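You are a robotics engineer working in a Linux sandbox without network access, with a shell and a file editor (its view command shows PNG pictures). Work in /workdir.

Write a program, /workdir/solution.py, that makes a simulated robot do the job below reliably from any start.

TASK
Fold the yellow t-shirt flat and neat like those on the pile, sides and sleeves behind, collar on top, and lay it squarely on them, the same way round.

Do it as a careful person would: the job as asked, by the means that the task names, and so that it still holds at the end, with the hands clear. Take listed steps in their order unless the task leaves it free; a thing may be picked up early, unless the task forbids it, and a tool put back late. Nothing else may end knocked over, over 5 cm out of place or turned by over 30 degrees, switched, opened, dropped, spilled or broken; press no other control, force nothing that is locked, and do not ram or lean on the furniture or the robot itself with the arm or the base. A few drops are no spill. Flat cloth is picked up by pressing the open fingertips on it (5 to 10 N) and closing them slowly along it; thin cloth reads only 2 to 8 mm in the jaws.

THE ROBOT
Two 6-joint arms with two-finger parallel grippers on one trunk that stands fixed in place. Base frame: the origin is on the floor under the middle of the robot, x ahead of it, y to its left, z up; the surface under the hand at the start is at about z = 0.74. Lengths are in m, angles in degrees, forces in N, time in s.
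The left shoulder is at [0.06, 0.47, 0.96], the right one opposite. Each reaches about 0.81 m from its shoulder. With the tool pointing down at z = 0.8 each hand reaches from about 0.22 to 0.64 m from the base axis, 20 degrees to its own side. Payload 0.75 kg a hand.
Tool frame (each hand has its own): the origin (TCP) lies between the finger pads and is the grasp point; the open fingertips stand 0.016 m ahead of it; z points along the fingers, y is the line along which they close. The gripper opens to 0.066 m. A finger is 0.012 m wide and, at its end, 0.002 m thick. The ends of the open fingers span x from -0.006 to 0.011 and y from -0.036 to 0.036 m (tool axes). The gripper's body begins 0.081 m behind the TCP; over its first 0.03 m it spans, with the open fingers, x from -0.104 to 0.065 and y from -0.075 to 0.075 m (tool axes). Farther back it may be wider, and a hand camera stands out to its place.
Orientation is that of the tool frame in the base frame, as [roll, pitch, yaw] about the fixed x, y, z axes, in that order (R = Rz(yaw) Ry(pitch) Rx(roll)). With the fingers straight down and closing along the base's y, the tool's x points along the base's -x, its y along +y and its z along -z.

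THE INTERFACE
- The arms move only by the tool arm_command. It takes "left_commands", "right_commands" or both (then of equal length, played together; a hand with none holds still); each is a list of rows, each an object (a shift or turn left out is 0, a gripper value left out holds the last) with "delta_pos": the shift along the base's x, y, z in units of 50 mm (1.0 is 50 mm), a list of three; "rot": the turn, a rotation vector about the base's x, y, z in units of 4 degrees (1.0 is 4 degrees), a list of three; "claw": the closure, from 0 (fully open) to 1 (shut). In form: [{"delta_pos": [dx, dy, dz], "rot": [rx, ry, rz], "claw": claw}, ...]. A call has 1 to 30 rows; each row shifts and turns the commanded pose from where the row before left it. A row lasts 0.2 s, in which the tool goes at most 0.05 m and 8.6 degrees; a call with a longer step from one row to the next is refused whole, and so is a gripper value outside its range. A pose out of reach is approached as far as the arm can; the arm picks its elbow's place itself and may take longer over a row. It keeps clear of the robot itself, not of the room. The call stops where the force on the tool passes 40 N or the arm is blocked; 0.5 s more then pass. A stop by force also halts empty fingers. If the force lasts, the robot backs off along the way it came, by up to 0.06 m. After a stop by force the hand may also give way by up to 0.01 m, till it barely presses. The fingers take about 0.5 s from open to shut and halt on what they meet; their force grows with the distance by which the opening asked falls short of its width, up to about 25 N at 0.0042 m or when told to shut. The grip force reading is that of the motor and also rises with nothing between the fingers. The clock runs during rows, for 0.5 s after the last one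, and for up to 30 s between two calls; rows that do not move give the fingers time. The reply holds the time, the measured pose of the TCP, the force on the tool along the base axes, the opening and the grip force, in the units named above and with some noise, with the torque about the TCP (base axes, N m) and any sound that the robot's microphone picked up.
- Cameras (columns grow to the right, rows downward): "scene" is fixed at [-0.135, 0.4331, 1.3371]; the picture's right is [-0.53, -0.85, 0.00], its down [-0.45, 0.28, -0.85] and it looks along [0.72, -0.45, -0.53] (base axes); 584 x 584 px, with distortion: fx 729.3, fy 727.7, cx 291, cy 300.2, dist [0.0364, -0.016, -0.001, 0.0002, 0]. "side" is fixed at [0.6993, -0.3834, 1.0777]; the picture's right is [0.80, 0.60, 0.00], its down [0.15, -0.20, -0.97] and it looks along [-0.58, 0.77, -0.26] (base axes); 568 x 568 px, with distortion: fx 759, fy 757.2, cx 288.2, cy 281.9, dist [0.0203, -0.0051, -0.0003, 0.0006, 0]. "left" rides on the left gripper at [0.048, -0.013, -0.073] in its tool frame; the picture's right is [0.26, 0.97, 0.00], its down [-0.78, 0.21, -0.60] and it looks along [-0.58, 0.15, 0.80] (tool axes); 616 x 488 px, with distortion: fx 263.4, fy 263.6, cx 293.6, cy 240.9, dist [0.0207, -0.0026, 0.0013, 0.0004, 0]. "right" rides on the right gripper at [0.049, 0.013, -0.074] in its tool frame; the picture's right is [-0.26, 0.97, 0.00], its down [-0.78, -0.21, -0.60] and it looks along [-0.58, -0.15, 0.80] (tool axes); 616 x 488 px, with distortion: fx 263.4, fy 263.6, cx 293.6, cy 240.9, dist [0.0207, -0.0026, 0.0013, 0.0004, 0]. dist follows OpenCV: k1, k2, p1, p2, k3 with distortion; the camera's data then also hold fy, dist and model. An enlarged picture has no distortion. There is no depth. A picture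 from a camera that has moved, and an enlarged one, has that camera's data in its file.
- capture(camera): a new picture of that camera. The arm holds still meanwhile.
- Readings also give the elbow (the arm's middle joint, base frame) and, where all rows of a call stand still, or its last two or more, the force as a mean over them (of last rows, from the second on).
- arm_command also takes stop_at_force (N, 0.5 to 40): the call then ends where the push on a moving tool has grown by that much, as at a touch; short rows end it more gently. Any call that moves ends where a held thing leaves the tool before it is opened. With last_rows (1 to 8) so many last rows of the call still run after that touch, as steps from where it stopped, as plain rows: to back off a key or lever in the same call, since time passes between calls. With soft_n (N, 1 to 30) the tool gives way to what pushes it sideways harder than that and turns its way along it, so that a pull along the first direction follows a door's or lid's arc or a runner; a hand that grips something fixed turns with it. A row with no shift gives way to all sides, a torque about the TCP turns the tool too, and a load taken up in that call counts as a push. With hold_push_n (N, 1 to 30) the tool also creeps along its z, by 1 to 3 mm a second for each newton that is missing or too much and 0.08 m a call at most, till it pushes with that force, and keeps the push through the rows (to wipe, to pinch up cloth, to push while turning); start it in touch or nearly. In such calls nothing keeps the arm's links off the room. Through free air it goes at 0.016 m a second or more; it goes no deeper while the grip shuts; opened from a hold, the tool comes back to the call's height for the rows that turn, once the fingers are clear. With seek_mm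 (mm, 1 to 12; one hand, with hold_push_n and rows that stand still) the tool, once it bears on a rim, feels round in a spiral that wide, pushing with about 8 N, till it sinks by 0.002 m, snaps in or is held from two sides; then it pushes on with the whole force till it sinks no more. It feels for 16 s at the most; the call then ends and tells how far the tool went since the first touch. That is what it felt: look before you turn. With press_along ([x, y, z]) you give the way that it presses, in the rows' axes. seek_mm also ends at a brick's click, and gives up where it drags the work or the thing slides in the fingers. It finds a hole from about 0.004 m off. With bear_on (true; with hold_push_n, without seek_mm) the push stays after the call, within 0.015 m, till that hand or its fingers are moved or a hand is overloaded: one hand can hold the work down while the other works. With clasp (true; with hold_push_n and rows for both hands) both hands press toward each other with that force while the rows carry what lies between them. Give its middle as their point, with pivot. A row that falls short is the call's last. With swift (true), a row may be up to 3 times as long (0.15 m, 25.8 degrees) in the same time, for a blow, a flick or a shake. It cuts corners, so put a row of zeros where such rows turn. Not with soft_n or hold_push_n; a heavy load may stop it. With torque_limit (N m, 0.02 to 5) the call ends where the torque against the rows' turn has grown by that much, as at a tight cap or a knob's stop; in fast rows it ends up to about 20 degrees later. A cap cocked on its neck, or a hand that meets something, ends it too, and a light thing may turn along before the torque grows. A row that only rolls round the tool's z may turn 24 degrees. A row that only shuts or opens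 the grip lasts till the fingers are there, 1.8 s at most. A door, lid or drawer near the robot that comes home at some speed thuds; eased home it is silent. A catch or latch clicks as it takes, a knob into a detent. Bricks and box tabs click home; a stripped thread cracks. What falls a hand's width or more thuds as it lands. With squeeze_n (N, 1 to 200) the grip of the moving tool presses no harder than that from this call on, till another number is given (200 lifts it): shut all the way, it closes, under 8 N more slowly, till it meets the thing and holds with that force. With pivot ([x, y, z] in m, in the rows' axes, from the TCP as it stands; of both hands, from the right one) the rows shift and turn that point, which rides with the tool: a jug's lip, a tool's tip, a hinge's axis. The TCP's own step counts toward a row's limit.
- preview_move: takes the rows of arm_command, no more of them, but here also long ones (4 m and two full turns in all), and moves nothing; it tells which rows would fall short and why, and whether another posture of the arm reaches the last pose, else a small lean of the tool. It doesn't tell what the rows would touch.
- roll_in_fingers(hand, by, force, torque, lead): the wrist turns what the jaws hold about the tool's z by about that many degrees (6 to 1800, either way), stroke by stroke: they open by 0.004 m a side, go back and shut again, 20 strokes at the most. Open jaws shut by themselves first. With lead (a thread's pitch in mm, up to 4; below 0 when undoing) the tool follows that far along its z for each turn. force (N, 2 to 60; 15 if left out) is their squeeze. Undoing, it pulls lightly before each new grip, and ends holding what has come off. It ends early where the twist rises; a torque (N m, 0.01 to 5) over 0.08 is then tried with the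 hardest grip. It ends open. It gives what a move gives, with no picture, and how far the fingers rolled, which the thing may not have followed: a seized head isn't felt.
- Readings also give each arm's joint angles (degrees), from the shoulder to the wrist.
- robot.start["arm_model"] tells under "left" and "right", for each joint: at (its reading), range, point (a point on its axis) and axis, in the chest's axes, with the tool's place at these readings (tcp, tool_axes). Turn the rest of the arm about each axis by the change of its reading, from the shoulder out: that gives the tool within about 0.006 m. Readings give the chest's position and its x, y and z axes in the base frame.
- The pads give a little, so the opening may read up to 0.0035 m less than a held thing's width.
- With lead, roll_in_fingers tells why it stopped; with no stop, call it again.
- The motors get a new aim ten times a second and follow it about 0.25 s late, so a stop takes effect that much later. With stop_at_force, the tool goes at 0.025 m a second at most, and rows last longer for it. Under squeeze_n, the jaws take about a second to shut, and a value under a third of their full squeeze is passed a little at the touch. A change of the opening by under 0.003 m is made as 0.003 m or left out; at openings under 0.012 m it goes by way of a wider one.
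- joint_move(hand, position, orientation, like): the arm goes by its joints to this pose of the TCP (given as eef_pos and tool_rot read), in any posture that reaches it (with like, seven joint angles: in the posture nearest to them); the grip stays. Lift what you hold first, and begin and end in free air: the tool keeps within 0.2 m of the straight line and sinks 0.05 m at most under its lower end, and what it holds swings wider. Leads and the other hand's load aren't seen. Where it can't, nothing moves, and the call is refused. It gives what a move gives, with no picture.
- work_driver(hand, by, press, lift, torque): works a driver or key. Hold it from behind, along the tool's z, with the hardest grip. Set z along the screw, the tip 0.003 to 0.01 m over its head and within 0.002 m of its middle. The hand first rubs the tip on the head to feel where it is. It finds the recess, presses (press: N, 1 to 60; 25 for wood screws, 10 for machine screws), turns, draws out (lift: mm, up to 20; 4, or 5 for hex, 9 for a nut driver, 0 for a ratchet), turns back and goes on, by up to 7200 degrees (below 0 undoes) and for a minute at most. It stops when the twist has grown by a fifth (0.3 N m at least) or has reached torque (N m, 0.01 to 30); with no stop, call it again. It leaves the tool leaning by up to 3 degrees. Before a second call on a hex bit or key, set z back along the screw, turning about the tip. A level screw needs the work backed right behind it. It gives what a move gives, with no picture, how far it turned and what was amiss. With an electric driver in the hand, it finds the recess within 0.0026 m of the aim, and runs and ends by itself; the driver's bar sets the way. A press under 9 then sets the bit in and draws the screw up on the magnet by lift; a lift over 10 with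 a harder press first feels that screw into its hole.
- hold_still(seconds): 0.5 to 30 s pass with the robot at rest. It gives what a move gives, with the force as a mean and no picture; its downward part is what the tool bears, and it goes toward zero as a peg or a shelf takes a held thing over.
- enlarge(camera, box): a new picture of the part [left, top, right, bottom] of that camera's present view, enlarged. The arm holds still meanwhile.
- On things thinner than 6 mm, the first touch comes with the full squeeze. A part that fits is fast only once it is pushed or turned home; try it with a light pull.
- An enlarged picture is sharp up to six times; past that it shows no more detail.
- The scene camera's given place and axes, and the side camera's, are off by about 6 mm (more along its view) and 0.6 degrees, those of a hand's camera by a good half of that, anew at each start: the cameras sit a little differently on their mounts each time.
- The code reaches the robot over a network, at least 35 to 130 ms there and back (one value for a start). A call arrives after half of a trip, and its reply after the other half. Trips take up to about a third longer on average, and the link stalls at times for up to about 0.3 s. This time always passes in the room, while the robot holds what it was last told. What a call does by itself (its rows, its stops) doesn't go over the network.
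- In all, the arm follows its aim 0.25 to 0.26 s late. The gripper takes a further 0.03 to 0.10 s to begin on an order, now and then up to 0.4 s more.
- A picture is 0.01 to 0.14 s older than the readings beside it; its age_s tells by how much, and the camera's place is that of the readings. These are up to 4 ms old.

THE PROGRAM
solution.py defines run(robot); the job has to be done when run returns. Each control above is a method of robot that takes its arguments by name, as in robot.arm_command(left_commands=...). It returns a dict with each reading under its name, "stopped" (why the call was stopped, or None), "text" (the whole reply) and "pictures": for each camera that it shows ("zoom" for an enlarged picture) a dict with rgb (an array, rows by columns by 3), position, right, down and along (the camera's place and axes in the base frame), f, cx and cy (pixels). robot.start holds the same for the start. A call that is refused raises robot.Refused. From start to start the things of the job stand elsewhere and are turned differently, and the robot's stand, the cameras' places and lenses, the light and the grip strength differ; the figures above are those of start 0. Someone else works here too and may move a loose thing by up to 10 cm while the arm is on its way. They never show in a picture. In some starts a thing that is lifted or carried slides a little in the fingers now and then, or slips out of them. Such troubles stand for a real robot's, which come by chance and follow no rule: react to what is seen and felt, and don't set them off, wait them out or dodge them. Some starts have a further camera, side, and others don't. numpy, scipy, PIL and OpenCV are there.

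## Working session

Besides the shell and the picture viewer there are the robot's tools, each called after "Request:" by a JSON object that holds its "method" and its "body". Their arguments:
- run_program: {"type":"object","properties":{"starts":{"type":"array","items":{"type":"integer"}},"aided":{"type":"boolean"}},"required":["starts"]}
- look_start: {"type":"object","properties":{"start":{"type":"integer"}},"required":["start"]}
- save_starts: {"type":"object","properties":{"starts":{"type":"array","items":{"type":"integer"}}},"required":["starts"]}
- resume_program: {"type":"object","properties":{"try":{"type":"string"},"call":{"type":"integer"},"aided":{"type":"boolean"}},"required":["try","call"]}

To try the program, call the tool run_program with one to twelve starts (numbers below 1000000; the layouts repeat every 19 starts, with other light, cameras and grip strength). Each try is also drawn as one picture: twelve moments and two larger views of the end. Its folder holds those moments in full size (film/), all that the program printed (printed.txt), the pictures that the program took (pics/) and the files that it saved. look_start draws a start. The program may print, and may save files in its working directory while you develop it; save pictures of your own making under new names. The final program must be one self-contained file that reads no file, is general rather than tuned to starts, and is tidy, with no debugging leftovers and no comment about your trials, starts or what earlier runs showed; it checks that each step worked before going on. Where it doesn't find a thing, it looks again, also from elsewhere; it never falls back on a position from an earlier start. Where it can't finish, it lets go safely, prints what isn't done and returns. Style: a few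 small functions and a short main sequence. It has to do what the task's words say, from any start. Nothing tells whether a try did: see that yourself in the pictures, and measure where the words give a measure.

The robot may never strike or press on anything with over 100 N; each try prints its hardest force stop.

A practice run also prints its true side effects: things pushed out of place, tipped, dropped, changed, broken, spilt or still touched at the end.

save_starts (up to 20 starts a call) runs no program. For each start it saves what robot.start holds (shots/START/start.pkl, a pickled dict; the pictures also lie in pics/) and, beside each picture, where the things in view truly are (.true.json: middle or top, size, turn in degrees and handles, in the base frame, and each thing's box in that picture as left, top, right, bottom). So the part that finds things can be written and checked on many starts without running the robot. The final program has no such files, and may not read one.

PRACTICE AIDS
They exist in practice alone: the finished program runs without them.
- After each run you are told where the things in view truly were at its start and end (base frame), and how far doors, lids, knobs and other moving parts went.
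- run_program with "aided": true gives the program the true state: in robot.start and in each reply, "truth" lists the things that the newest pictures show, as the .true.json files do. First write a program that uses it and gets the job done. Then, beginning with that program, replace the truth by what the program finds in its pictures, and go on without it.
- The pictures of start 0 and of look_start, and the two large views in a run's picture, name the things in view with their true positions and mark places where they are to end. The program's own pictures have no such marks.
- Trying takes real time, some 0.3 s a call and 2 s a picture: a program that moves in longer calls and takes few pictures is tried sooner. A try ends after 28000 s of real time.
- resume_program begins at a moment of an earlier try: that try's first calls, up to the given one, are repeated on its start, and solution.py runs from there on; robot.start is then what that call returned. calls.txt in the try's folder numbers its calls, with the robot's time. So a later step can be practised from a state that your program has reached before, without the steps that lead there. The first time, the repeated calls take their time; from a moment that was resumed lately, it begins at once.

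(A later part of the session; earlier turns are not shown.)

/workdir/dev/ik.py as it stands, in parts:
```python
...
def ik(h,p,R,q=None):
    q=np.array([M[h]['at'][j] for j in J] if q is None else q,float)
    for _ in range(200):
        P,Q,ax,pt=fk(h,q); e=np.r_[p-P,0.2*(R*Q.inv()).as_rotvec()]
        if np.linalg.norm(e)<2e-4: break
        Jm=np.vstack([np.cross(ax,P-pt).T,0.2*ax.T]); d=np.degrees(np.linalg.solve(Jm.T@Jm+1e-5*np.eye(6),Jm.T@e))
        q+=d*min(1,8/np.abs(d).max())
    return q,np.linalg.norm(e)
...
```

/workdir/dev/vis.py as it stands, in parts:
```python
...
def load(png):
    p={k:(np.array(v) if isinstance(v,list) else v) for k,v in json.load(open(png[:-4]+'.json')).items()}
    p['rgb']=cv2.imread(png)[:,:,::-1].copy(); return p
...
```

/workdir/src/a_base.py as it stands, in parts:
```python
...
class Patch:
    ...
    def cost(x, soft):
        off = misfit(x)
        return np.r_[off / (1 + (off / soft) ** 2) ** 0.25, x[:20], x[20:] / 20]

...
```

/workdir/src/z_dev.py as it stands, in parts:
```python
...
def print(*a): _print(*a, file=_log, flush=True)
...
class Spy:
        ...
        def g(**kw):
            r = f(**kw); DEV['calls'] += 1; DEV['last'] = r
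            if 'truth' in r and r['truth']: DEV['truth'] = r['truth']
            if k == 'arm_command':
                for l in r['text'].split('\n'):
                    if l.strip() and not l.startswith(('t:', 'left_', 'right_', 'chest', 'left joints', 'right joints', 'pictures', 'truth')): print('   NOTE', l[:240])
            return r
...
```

```bash
cd /workdir; cat > dev/plan.py <<'E'
import numpy as np,sys,time
H=[(.517,-.366,-2),(.488,-.464,-5),(.335,-.563,6),(.419,-.474,-18),(.516,-.344,27),(.525,-.506,9),(.459,-.489,-18),(.358,-.32,5),(.384,-.378,32),(.435,-.484,6),(.33,-.399,4),(.43,-.306,18),(.433,-.473,24),(.425,-.459,-9),(.423,-.443,-24),(.5,-.512,-7),(.445,-.492,11),(.502,-.394,14),(.563,-.354,-24)]
CURVE=float(sys.argv[1]); C2=0.009; W=0.189; SL=float(sys.argv[2])
def plan(p,g,tol):
    N=40000; rng=np.random.default_rng(0)
    z=np.full(N,p[0]+1j*p[1]); a=np.full(N,np.radians(p[2])); zg=g[0]+1j*g[1]; ag=np.radians(g[2]); cost=np.zeros(N); out=[]
    for i in range(3):
        if i<2:
            far=rng.uniform(-0.3,0.3,N)*(rng.random(N)<0.3+0.5*i); turn=far*rng.uniform(-CURVE,CURVE,N); sl=far*rng.uniform(-SL,SL,N)
        else:
            far=((zg-z)*np.exp(-0.5j*(a+ag))).imag; turn=np.clip(ag-a,-CURVE*abs(far),CURVE*abs(far)); sl=np.clip(((zg-z)*np.exp(-1j*(a+turn/2))).real,-SL*abs(far),SL*abs(far))
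        z2=z+(1j*far+sl)*np.exp(1j*(a+turn/2)); a2=a+turn; side=np.sign(far)
        spot=(C2*turn-W/2*sl*side)/(far+1e-9)-1j*side*W/2
        w0=z+(spot-0.13j*side)*np.exp(1j*a); w1=z2+(spot-0.1j*side)*np.exp(1j*a2)
        right=np.maximum(abs(w0-(0.06-0.47j)),abs(w1-(0.06-0.47j)))<0.58
        left=np.maximum(abs(w0-(0.06+0.47j)),abs(w1-(0.06+0.47j)))<0.60
        ok=(right|left)&(np.minimum(w0.real,w1.real)>0.26)&(abs(a2)<0.8)&(z2.real>0.32)&(z2.imag>-0.59)&(z2.imag<-0.12)
        cost+=(far!=0)*(2+3*abs(far)+abs(turn)+100*~ok); z,a=z2,a2; out.append((far,np.degrees(turn),right,z))
    cost+=abs(z-zg)**2/tol**2+(a-ag)**2/np.radians(8)**2
    k=cost.argmin()
    return ' '.join('%s%+.2f/%+.0f'%('R' if r[k] else 'L',f[k],t[k]) for f,t,r,_ in out if f[k]).ljust(40)+' miss %.3f %3.0f c%.1f'%(abs(z[k]-zg),np.degrees(a[k]-ag),cost[k])
G=eval(sys.argv[3])
for i,h in enumerate(H): print('%2d'%i,plan(h,G,0.015),'|',plan(G,h,0.012))
E
python dev/plan.py 5 0 "(0.39,-0.14,-15)"; python dev/plan.py 5 0.15 "(0.39,-0.14,-15)"
```

```text
 0 R-0.16/-2 R+0.22/+45 R+0.19/-54          miss 0.002   2 c9.6 | L-0.12/+31 R-0.30/-16 R+0.19/-1          miss 0.082   0 c55.6
 1 R+0.16/+45 R+0.18/-51                    miss 0.006   4 c7.1 | L-0.08/+18 R-0.15/+31 R-0.12/-33         miss 0.027   5 c13.9
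 2 R+0.03/-7 R+0.40/-14                     miss 0.000   0 c5.6 | L-0.09/+11 R-0.28/-9 R-0.06/+16          miss 0.007  -3 c8.4
 3 R+0.16/+44 R+0.18/-41                    miss 0.002   0 c6.5 | L-0.09/+18 R-0.11/+20 R-0.14/-41         miss 0.005   0 c8.6
 4 R+0.10/+13 R+0.13/-38                    miss 0.024  17 c12.5 | L-0.08/+16 R+0.05/+14 R-0.22/+11         miss 0.067   0 c39.1
 5 R+0.22/+29 R+0.17/-50                    miss 0.008   3 c7.0 | L-0.09/+16 R-0.23/+45 R-0.09/-24         miss 0.012  12 c12.1
 6 R+0.19/+54 R+0.17/-47                    miss 0.002   4 c7.1 | L-0.12/+31 R-0.30/-16 R+0.07/-17         miss 0.018   0 c10.8
 7 R+0.18/-20                               miss 0.016   0 c4.1 | L-0.08/+5 R-0.10/+15                     miss 0.010   0 c5.6
 8 R-0.04/-11 R+0.28/-36                    miss 0.001   0 c5.8 | L-0.11/+20 R-0.21/+8 R+0.08/+19          miss 0.000   0 c8.0
 9 R+0.25/+8 R+0.10/-28                     miss 0.003   0 c5.7 | L-0.11/+30 R-0.24/-9                     miss 0.001   0 c5.7
10 R+0.14/-23 R+0.13/+4                     miss 0.004   0 c5.4 | L-0.09/+11 R-0.28/-9 R+0.11/+17          miss 0.012  -0 c9.1
11 R+0.04/+9 R+0.13/-38                     miss 0.006   4 c5.8 | L-0.11/+33 R-0.06/+0                     miss 0.020   0 c7.8
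12 R+0.34/-39                               miss 0.017  -0 c4.9 | L-0.07/+14 R-0.27/+25                    miss 0.000   0 c5.7
13 R+0.19/+32 R+0.13/-37                    miss 0.002   1 c6.2 | L-0.11/+33 R-0.21/-27                    miss 0.017   0 c7.9
14 R+0.18/+51 R+0.13/-36                    miss 0.007   6 c7.3 | L-0.10/+18 R-0.28/+2 R+0.08/-23          miss 0.017   6 c10.5
15 R+0.19/+50 R+0.20/-57                    miss 0.001   1 c7.1 | L-0.10/+27 R-0.21/+16 R-0.08/-24         miss 0.019  11 c12.8
16 R+0.27/+1 R+0.09/-26                     miss 0.001   2 c5.6 | L-0.10/+29 R-0.26/-3                     miss 0.001   0 c5.6
17 R+0.10/+29 R+0.18/-50                    miss 0.011   7 c7.6 | L-0.08/+18 R-0.15/+31 R-0.06/-18         miss 0.053   2 c27.3
18 L-0.29/-3 R+0.29/+60 R+0.19/-48          miss 0.003   0 c110.3 | L-0.12/+31 R-0.30/-16 R+0.22/-23         miss 0.087   0 c62.1
 0 R-0.06/+14 R+0.12/+28 R+0.19/-54         miss 0.000   1 c8.8 | L-0.12/+31 R-0.30/-16 R+0.18/-1          miss 0.026   0 c13.4
 1 R+0.20/+31 R+0.13/-39                    miss 0.000   2 c6.3 | L-0.12/+31 R-0.30/-16 R+0.08/-4          miss 0.012   0 c9.4
 2 R+0.43/-21                               miss 0.000   0 c3.6 | L-0.09/+9 R-0.33/+12                     miss 0.000   0 c5.6
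 3 R+0.10/+27 R+0.23/-24                    miss 0.001   0 c5.9 | L-0.10/+25 R-0.23/-28                    miss 0.000   0 c5.9
 4 R+0.10/+6 R+0.13/-38                     miss 0.015  10 c8.0 | L-0.10/+17 R+0.07/+16 R-0.21/+9          miss 0.033   0 c15.6
 5 R+0.26/+13 R+0.13/-36                    miss 0.005   1 c6.1 | L-0.10/+17 R+0.07/+16 R-0.35/-9          miss 0.014   0 c9.7
 6 R+0.15/+40 R+0.20/-37                    miss 0.000   0 c6.4 | L-0.12/+31 R-0.30/-16 R+0.06/-16         miss 0.001   1 c8.6
 7 R+0.18/-20                               miss 0.000   0 c2.9 | L-0.07/+14 R-0.11/+6                     miss 0.000   0 c4.9
 8 R+0.23/-47                               miss 0.006  -0 c3.7 | L-0.07/+7 R-0.16/+40                     miss 0.000   0 c5.5
 9 R+0.34/-21                               miss 0.021   0 c5.3 | L-0.08/+13 R-0.27/+8                     miss 0.000   0 c5.4
10 R+0.26/-19                               miss 0.000   0 c3.1 | L-0.09/+7 R-0.18/+12                     miss 0.000  -0 c5.1
11 R+0.17/-33                               miss 0.011   0 c3.6 | L-0.11/+28 R-0.06/+5                     miss 0.000   0 c5.1
12 R+0.34/-39                               miss 0.000  -0 c3.7 | L-0.09/+24 R-0.24/+15                    miss 0.000   0 c5.7
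13 R+0.23/+16 R+0.09/-22                    miss 0.000   0 c5.6 | L-0.08/+21 R-0.23/-15                    miss 0.000   0 c5.6
14 R-0.09/+22 R+0.38/-13                    miss 0.003   0 c6.0 | L-0.11/+30 R-0.19/-39                    miss 0.005  -0 c6.3
15 R+0.20/+34 R+0.18/-42                    miss 0.001   0 c6.5 | L-0.08/+14 R-0.21/+35 R-0.10/-29         miss 0.006  12 c11.1
16 R+0.35/-26                               miss 0.015   0 c4.5 | L-0.08/+13 R-0.28/+13                    miss 0.000   0 c5.5
17 R+0.11/+20 R+0.16/-46                    miss 0.000   2 c6.1 | L-0.10/+17 R+0.07/+16 R-0.24/-4          miss 0.024   0 c11.9
18 L-0.27/+1 R+0.17/+40 R+0.28/-32          miss 0.000   0 c109.5 | L-0.12/+31 R-0.30/-16 R+0.21/-23         miss 0.029   0 c14.8
```

```bash
cd /workdir/dev; python - <<'E'
import ik,numpy as np
from scipy.spatial.transform import Rotation as Rot
def rot(yaw,lx,ly): return Rot.from_rotvec([ly,-lx,0],degrees=True)*Rot.from_euler("yz",[180,yaw],degrees=True)
for y in (-0.47,-0.35,-0.25,-0.15):
    q=None; o=[]
    for x in (0.45,0.4,0.36,0.33,0.30,0.27):
        R=rot(0,22,0); p=np.array([x,y,0.745])-R.apply([0,0,0.016]); q,e=ik.ik('right',p,R,q); o.append('%.2f:(%d,%d)'%(x,q[3],q[4]))
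    print(y,*o)
E
cd /workdir; python - <<'E'
import cv2,json,numpy as np
a=cv2.imread('shots/7/pics/000_side.png'); b=cv2.imread('shots/2/pics/000_side.png')
cv2.imwrite('pics/m.png',np.hstack([cv2.resize(a,(850,850)),cv2.resize(b,(850,850))])); print(a.shape,b.shape)
E
```

```text
-0.47 0.45:(0,5) 0.40:(0,-1) 0.36:(0,-6) 0.33:(0,-9) 0.30:(0,-14) 0.27:(0,-18)
-0.35 0.45:(-40,12) 0.40:(-65,9) 0.36:(-88,10) 0.33:(-100,11) 0.30:(-108,13) 0.27:(-112,15)
-0.25 0.45:(-36,21) 0.40:(-46,19) 0.36:(-54,18) 0.33:(-59,19) 0.30:(-63,19) 0.27:(-65,20)
-0.15 0.45:(-29,32) 0.40:(-34,30) 0.36:(-38,29) 0.33:(-40,29) 0.30:(-42,29) 0.27:(-43,30)
(568, 568, 3) (568, 568, 3)
```

View /workdir/pics/m.png

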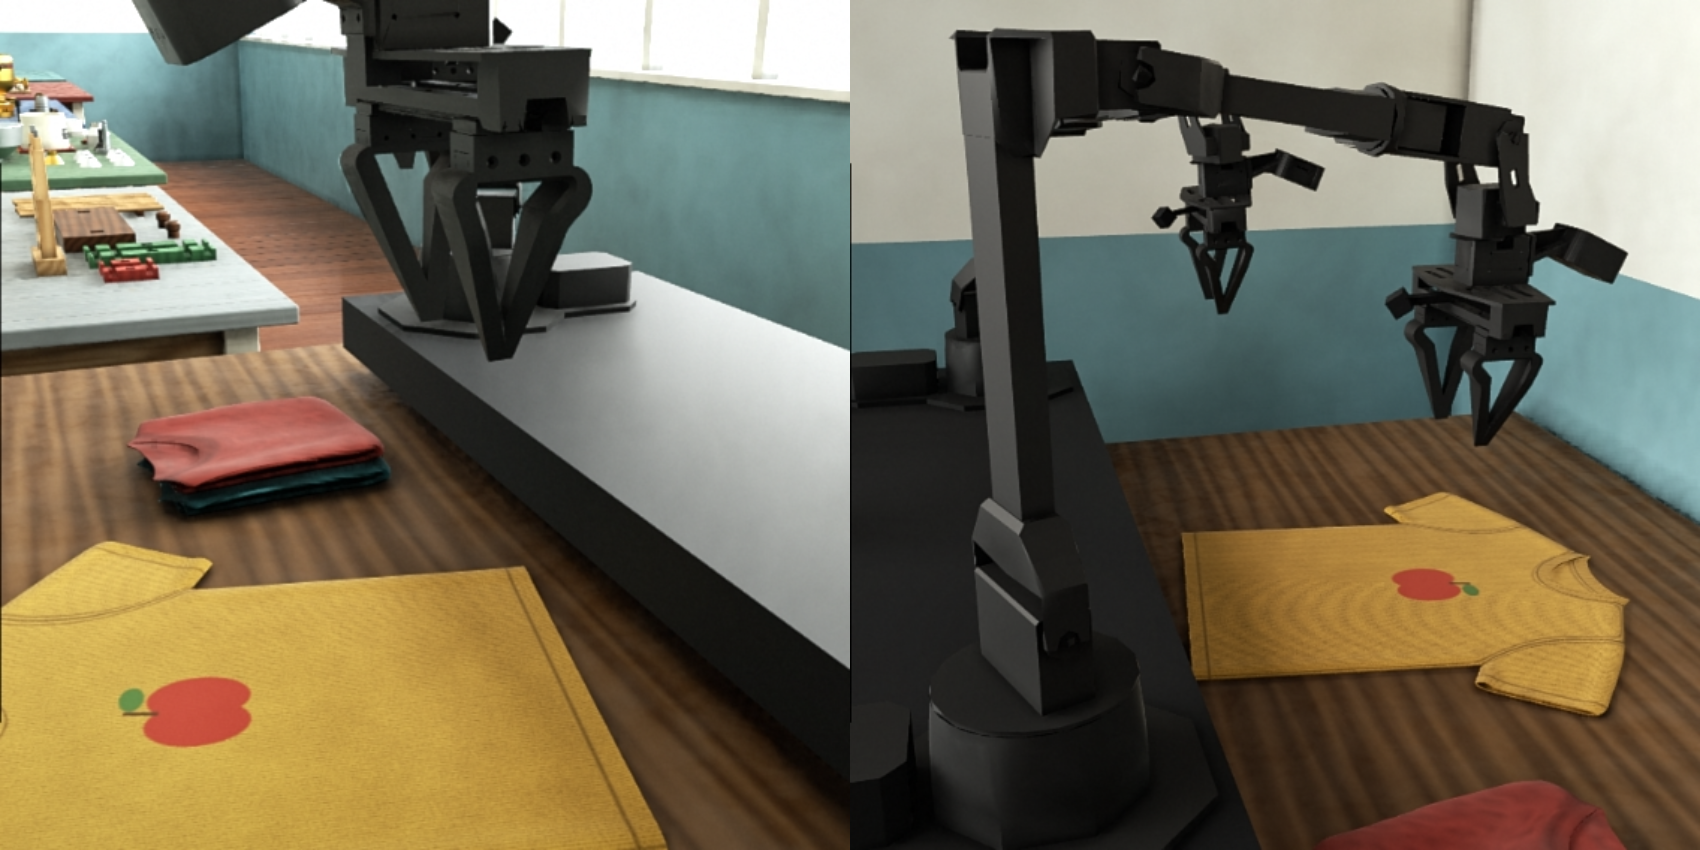

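```bash
cd /workdir; python - <<'E'
import json,numpy as np
def ray(s,px):
    c=json.load(open(f'shots/{s}/pics/000_side.json')); u,v=np.array(px)*568/850
    return np.array(c['position']),np.array(c['along'])+np.array(c['right'])*(u-c['cx'])/c['f']+np.array(c['down'])*(v-c['cy'])/c['f']
for px in [(343,346),(600,540),(849,742)]:
    o,d=ray(7,px); print((o+d*(0.74-o[2])/d[2]).round(3))
for z in (0.78,0.8,0.82):
  print(z,[(lambda o,d:(o+d*(z-o[2])/d[2]).round(3)[:2])(*ray(s,px)) for s,px in [(7,(343,297)),(7,(849,667)),(2,(1072-850,361)),(2,(1258-850,849))]])
E
```

```text
[ 0.143 -0.697  0.74 ]
[ 0.121 -0.055  0.74 ]
[0.121 0.247 0.74 ]
0.78 [array([ 0.109, -0.801]), array([0.112, 0.229]), array([0.204, 0.803]), array([ 0.195, -0.488])]
0.8 [array([ 0.133, -0.722]), array([0.137, 0.253]), array([0.197, 0.726]), array([ 0.189, -0.513])]
0.82 [array([ 0.158, -0.643]), array([0.161, 0.278]), array([0.191, 0.648]), array([ 0.183, -0.538])]
```

```bash
cd /workdir; sed -i 's/^G=eval(sys.argv\[3\])//; s/^for i,h in enumerate(H): print/for i,h in enumerate(H): G=eval(sys.argv[3]); print/; s/z2.imag<-0.12/z2.imag<-0.1/' dev/plan.py; python dev/plan.py 5 0.15 "(np.clip(h[0]-0.04,0.38,0.47),-0.12,-20)"; python dev/plan.py 4 0.15 "(np.clip(h[0],0.38,0.48),-0.12,-20)"
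```

```text
 0 R+0.13/+17 R+0.12/-34                    miss 0.000   1 c5.7 | L-0.13/+36 R-0.12/-18                    miss 0.001   0 c105.7
 1 R+0.26/+11 R+0.09/-25                    miss 0.000   1 c5.7 | L-0.11/+29 R-0.24/-14                    miss 0.001  -0 c5.8
 2 R+0.45/-26                               miss 0.000   0 c3.8 | L-0.11/+17 R-0.33/+9                     miss 0.000   0 c5.8
 3 R+0.21/+33 R+0.14/-35                    miss 0.000   0 c6.2 | L-0.13/+35 R-0.23/-33                    miss 0.001  -0 c6.2
 4 R+0.23/-47                               miss 0.000  -0 c3.5 | L-0.10/+28 R-0.14/+19                    miss 0.000   0 c5.5
 5 R+0.16/-1 R+0.23/-28                     miss 0.000   0 c5.7 | L-0.06/+15 L-0.33/+14                    miss 0.000   0 c105.7
 6 R+0.17/+32 R+0.19/-34                    miss 0.002  -0 c6.3 | L-0.11/+32 R-0.25/-30                    miss 0.010  -0 c6.8
 7 R+0.20/-25                               miss 0.000   0 c3.0 | L-0.12/+16 R-0.08/+9                     miss 0.000   0 c5.0
 8 R+0.26/-52                               miss 0.000   0 c3.7 | L-0.11/+16 R-0.15/+36                    miss 0.000   0 c5.7
 9 R+0.29/-10 R+0.08/-16                    miss 0.000  -0 c5.5 | L-0.10/+18 R-0.27/+8                     miss 0.000   0 c5.5
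10 R+0.28/-24                               miss 0.000   0 c3.3 | L-0.11/+8 R-0.17/+16                     miss 0.000  -0 c5.3
11 R+0.19/-38                               miss 0.015  -0 c4.3 | L-0.13/+36 R-0.06/+2                     miss 0.000   0 c5.2
12 R+0.35/-44                               miss 0.000   0 c3.8 | L-0.11/+28 R-0.24/+16                    miss 0.000   0 c5.8
13 R+0.24/+19 R+0.10/-30                    miss 0.000   0 c5.9 | L-0.11/+28 R-0.23/-17                    miss 0.001   0 c5.8
14 R+0.18/+43 R+0.14/-39                    miss 0.003  -0 c6.4 | L-0.13/+37 R-0.19/-41                    miss 0.010   0 c7.0
15 R+0.29/+11 R+0.10/-24                    miss 0.004   0 c5.8 | L-0.11/+31 R-0.29/-18                    miss 0.009   0 c6.6
16 R+0.37/-31                               miss 0.014   0 c4.5 | L-0.11/+28 R-0.27/+3                     miss 0.000   0 c5.7
17 R+0.27/-34                               miss 0.014   0 c4.2 | L-0.10/+29 R-0.18/+5                     miss 0.000   0 c5.4
18 R+0.14/+31 R+0.08/-24                    miss 0.089   3 c40.7 | L-0.12/+31 R-0.30/-16 R+0.19/-18         miss 0.000   0 c108.9
 0 R+0.11/+13 R+0.14/-31                    miss 0.001   0 c5.5 | L-0.15/+33 R-0.10/-15                    miss 0.002   0 c105.6
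 1 R+0.29/-3 R+0.05/-11                     miss 0.002   1 c5.3 | L-0.06/+15 L-0.28/+0                     miss 0.000   0 c105.3
 2 R+0.45/-26                               miss 0.000   0 c3.8 | L-0.12/+18 R-0.32/+8                     miss 0.000   0 c5.8
 3 R+0.22/+20 R+0.13/-22                    miss 0.001   0 c5.8 | L-0.11/+21 R-0.24/-19                    miss 0.002   0 c5.8
 4 R+0.23/-47                               miss 0.000  -0 c3.5 | L-0.23/+47                               miss 0.000   0 c103.5
 5 R+0.11/-1 R+0.28/-28                     miss 0.000  -0 c5.7 | L-0.06/+12 L-0.33/+17                    miss 0.000   0 c105.7
 6 R+0.22/+20 R+0.14/-22                    miss 0.001   0 c5.8 | L-0.23/+23 R-0.13/-21                    miss 0.000   0 c105.9
 7 R+0.20/-25                               miss 0.000   0 c3.0 | L-0.10/+15 R-0.10/+10                    miss 0.000   0 c5.0
 8 R+0.26/-52                               miss 0.000   0 c3.7 | L-0.10/+15 R-0.16/+36                    miss 0.000  -1 c5.7
 9 R+0.36/-26                               miss 0.000   0 c3.5 | L-0.11/+24 R-0.25/+2                     miss 0.000   0 c5.5
10 R+0.28/-24                               miss 0.000   0 c3.3 | L-0.11/+11 R-0.17/+13                    miss 0.000  -0 c5.3
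11 R+0.19/-38                               miss 0.000  -0 c3.2 | L-0.11/+24 R-0.08/+14                    miss 0.000   0 c5.2
12 R+0.35/-44                               miss 0.000   0 c3.8 | L-0.11/+24 R-0.24/+20                    miss 0.000   0 c5.8
13 R+0.24/+5 R+0.10/-16                     miss 0.001   0 c5.4 | L-0.11/+21 R-0.23/-10                    miss 0.000   0 c5.5
14 R+0.13/+28 R+0.19/-24                    miss 0.002   0 c5.9 | L-0.11/+25 R-0.21/-29                    miss 0.003  -0 c6.0
15 R+0.28/+8 R+0.11/-21                     miss 0.000   0 c5.7 | L-0.16/+23 R-0.23/-10                    miss 0.000   0 c105.7
16 R+0.37/-31                               miss 0.000   0 c3.7 | L-0.11/+26 R-0.26/+5                     miss 0.000   0 c5.7
17 R+0.27/-34                               miss 0.000   0 c3.4 | L-0.27/+34                               miss 0.000  -0 c103.4
18 R+0.15/+31 R+0.07/-16                    miss 0.077  11 c33.8 | L-0.14/+29 R-0.22/-1 R+0.12/-28          miss 0.001   4 c108.7
```

```bash
cd /workdir; for r in runs/026_*; do echo $(basename $r) $(head -1 $r/log.txt | grep -o "'crease': [^,]*") $(grep -A1 -E " (strip|parcel|result):" $r/log.txt | grep -oE " (strip|parcel|result):|top [0-9.]+" | tr '\n' ' '); done; cat src/v1.py; grep -n -i "pat\|press\|iron" src/x[123].py | cut -c1-200 | head -20
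```

```text
026_start0 'crease': 0
026_start10 'crease': 0.006 strip: top 0.769 strip: top 0.768 strip: top 0.768 parcel: top 0.784
026_start11 'crease': 0 strip: top 0.764 strip: top 0.766 strip: top 0.766 parcel: top 0.793
026_start13 'crease': 0.006 strip: top 0.78 strip: top 0.764 strip: top 0.764
026_start15 'crease': None strip: top 0.769 strip: top 0.768
026_start17 'crease': 0 strip: top 0.765 strip: top 0.765 strip: top 0.763 parcel: top 0.783 parcel: top 0.784 result: top 0.831 result: top 0.826
026_start18 'crease': 0.006 strip: top 0.767 strip: top 0.764 strip: top 0.763
026_start2 'crease': 0 strip: top 0.771 strip: top 0.764 strip: top 0.763 parcel: top 0.778
026_start4 'crease': 0.006 strip: top 0.762 strip: top 0.762 strip: top 0.761 parcel: top 0.781 parcel: top 0.783 result: top 0.816 result: top 0.816
026_start5 'crease': 0 strip: top 0.766 strip: top 0.765 strip: top 0.764 parcel: top 0.779 parcel: top 0.779 result: top 0.844 result: top 0.843
026_start7 'crease': 0 strip: top 0.777 strip: top 0.775 strip: top 0.775 parcel: top 0.783 parcel: top 0.806 result: top 0.826 result: top 0.825
026_start8 'crease': None strip: top 0.768 strip: top 0.764 parcel: top 0.777 parcel: top 0.778 result: top 0.818 result: top 0.818
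def variants(n):
    S=[2,7,8,11,13,15,18,0,4,5,10,17]; i=S.index(n) if n in S else 0
    return dict(pinch=['edge','small'][i%2],crease=[0,0,None,0,0.006,None,0.006,0,0.006,0,0.006,0][i],roll=[130,130,130,0,130,130,0,130,130,130,130,70][i],
        ppat=i%3!=0,lean=[13,20][i//2%2],steps=[(),(0.02,)][i//4%2 or i//2%2],inset=[0.008,0.012,0.005][i%3],slant=[0.5,0.35][i%2])
src/x1.py:6:def spin(arms, patch, box, by, to, hand='right'):
src/x1.py:9:    approach(arms,key(0,TABLE+0.012),patch,OPEN,3)
src/x1.py:11:    arms.move(*[key((i+1)/25,z) for i in range(25)],hold_push_n=3,press_along=DOWN)
src/x1.py:13:def flip(arms, parcel, length, width, patch, goal):
src/x1.py:20:    pinch(arms,key(G,u0,0.008,5,half),patch,V['bite'])
src/x1.py:29:def edge_slide(arms,parcel,width,patch,pile):
src/x1.py:33:    pinch(arms,key(parcel,v,0.01,12),patch,0.055,4)
src/x1.py:55:        patch,_=find(arms,'yellow',0.012); box,length,width=fit_box(patch,heading); note('parcel',shirt=box,length=length,width=width,patch=patch); return box,length,width,patch
src/x1.py:56:    box,length,width,patch=parcel_of(19)
src/x1.py:59:        spin(arms,patch,box,180-box.heading,np.array([0.43,0.0])); box,length,width,patch=parcel_of(180)
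src/x1.py:64:            slide2(arms,patch,start,Frame((0.44,0.0),by/2),0.068); box,length,width,patch=parcel_of(box.heading+by)
src/x1.py:65:    flip(arms,box,length,width,patch,Frame((0.42,-0.06) if V['turn'] else (0.43,0.07),0 if V['turn'] else 5))
src/x1.py:66:    box,length,width,patch=parcel_of(0 if V['turn'] else 195)
src/x1.py:69:        edge_slide(arms,box,width,patch,pile); check_result(arms,pile); pile_truth()
src/x1.py:73:def slide2(arms,patch,start,goal,r):
src/x1.py:77:    approach(arms, key(0, dict.fromkeys(HANDS, patch.height)), patch, 0.03, 3)
src/x1.py:79:    arms.move(*[key((i + 1) / 16, heights) for i in range(16)], hold_push_n=3, press_along=DOWN)
src/x1.py:96:        patch,_=find(arms,'yellow',0.012); box,length,width=fit_box(patch,heading); note('parcel',shirt=box,length=length,width=width,patch=patch); return box,length,width,patch
src/x1.py:97:    box,length,width,patch=parcel_of(19)
src/x1.py:98:    pat(arms,{'right':[box.at(u,v,0.002) for v in (0.075,-0.075) for u in (-0.055,-0.022,0.04,0.06)]},box.heading-90)
```

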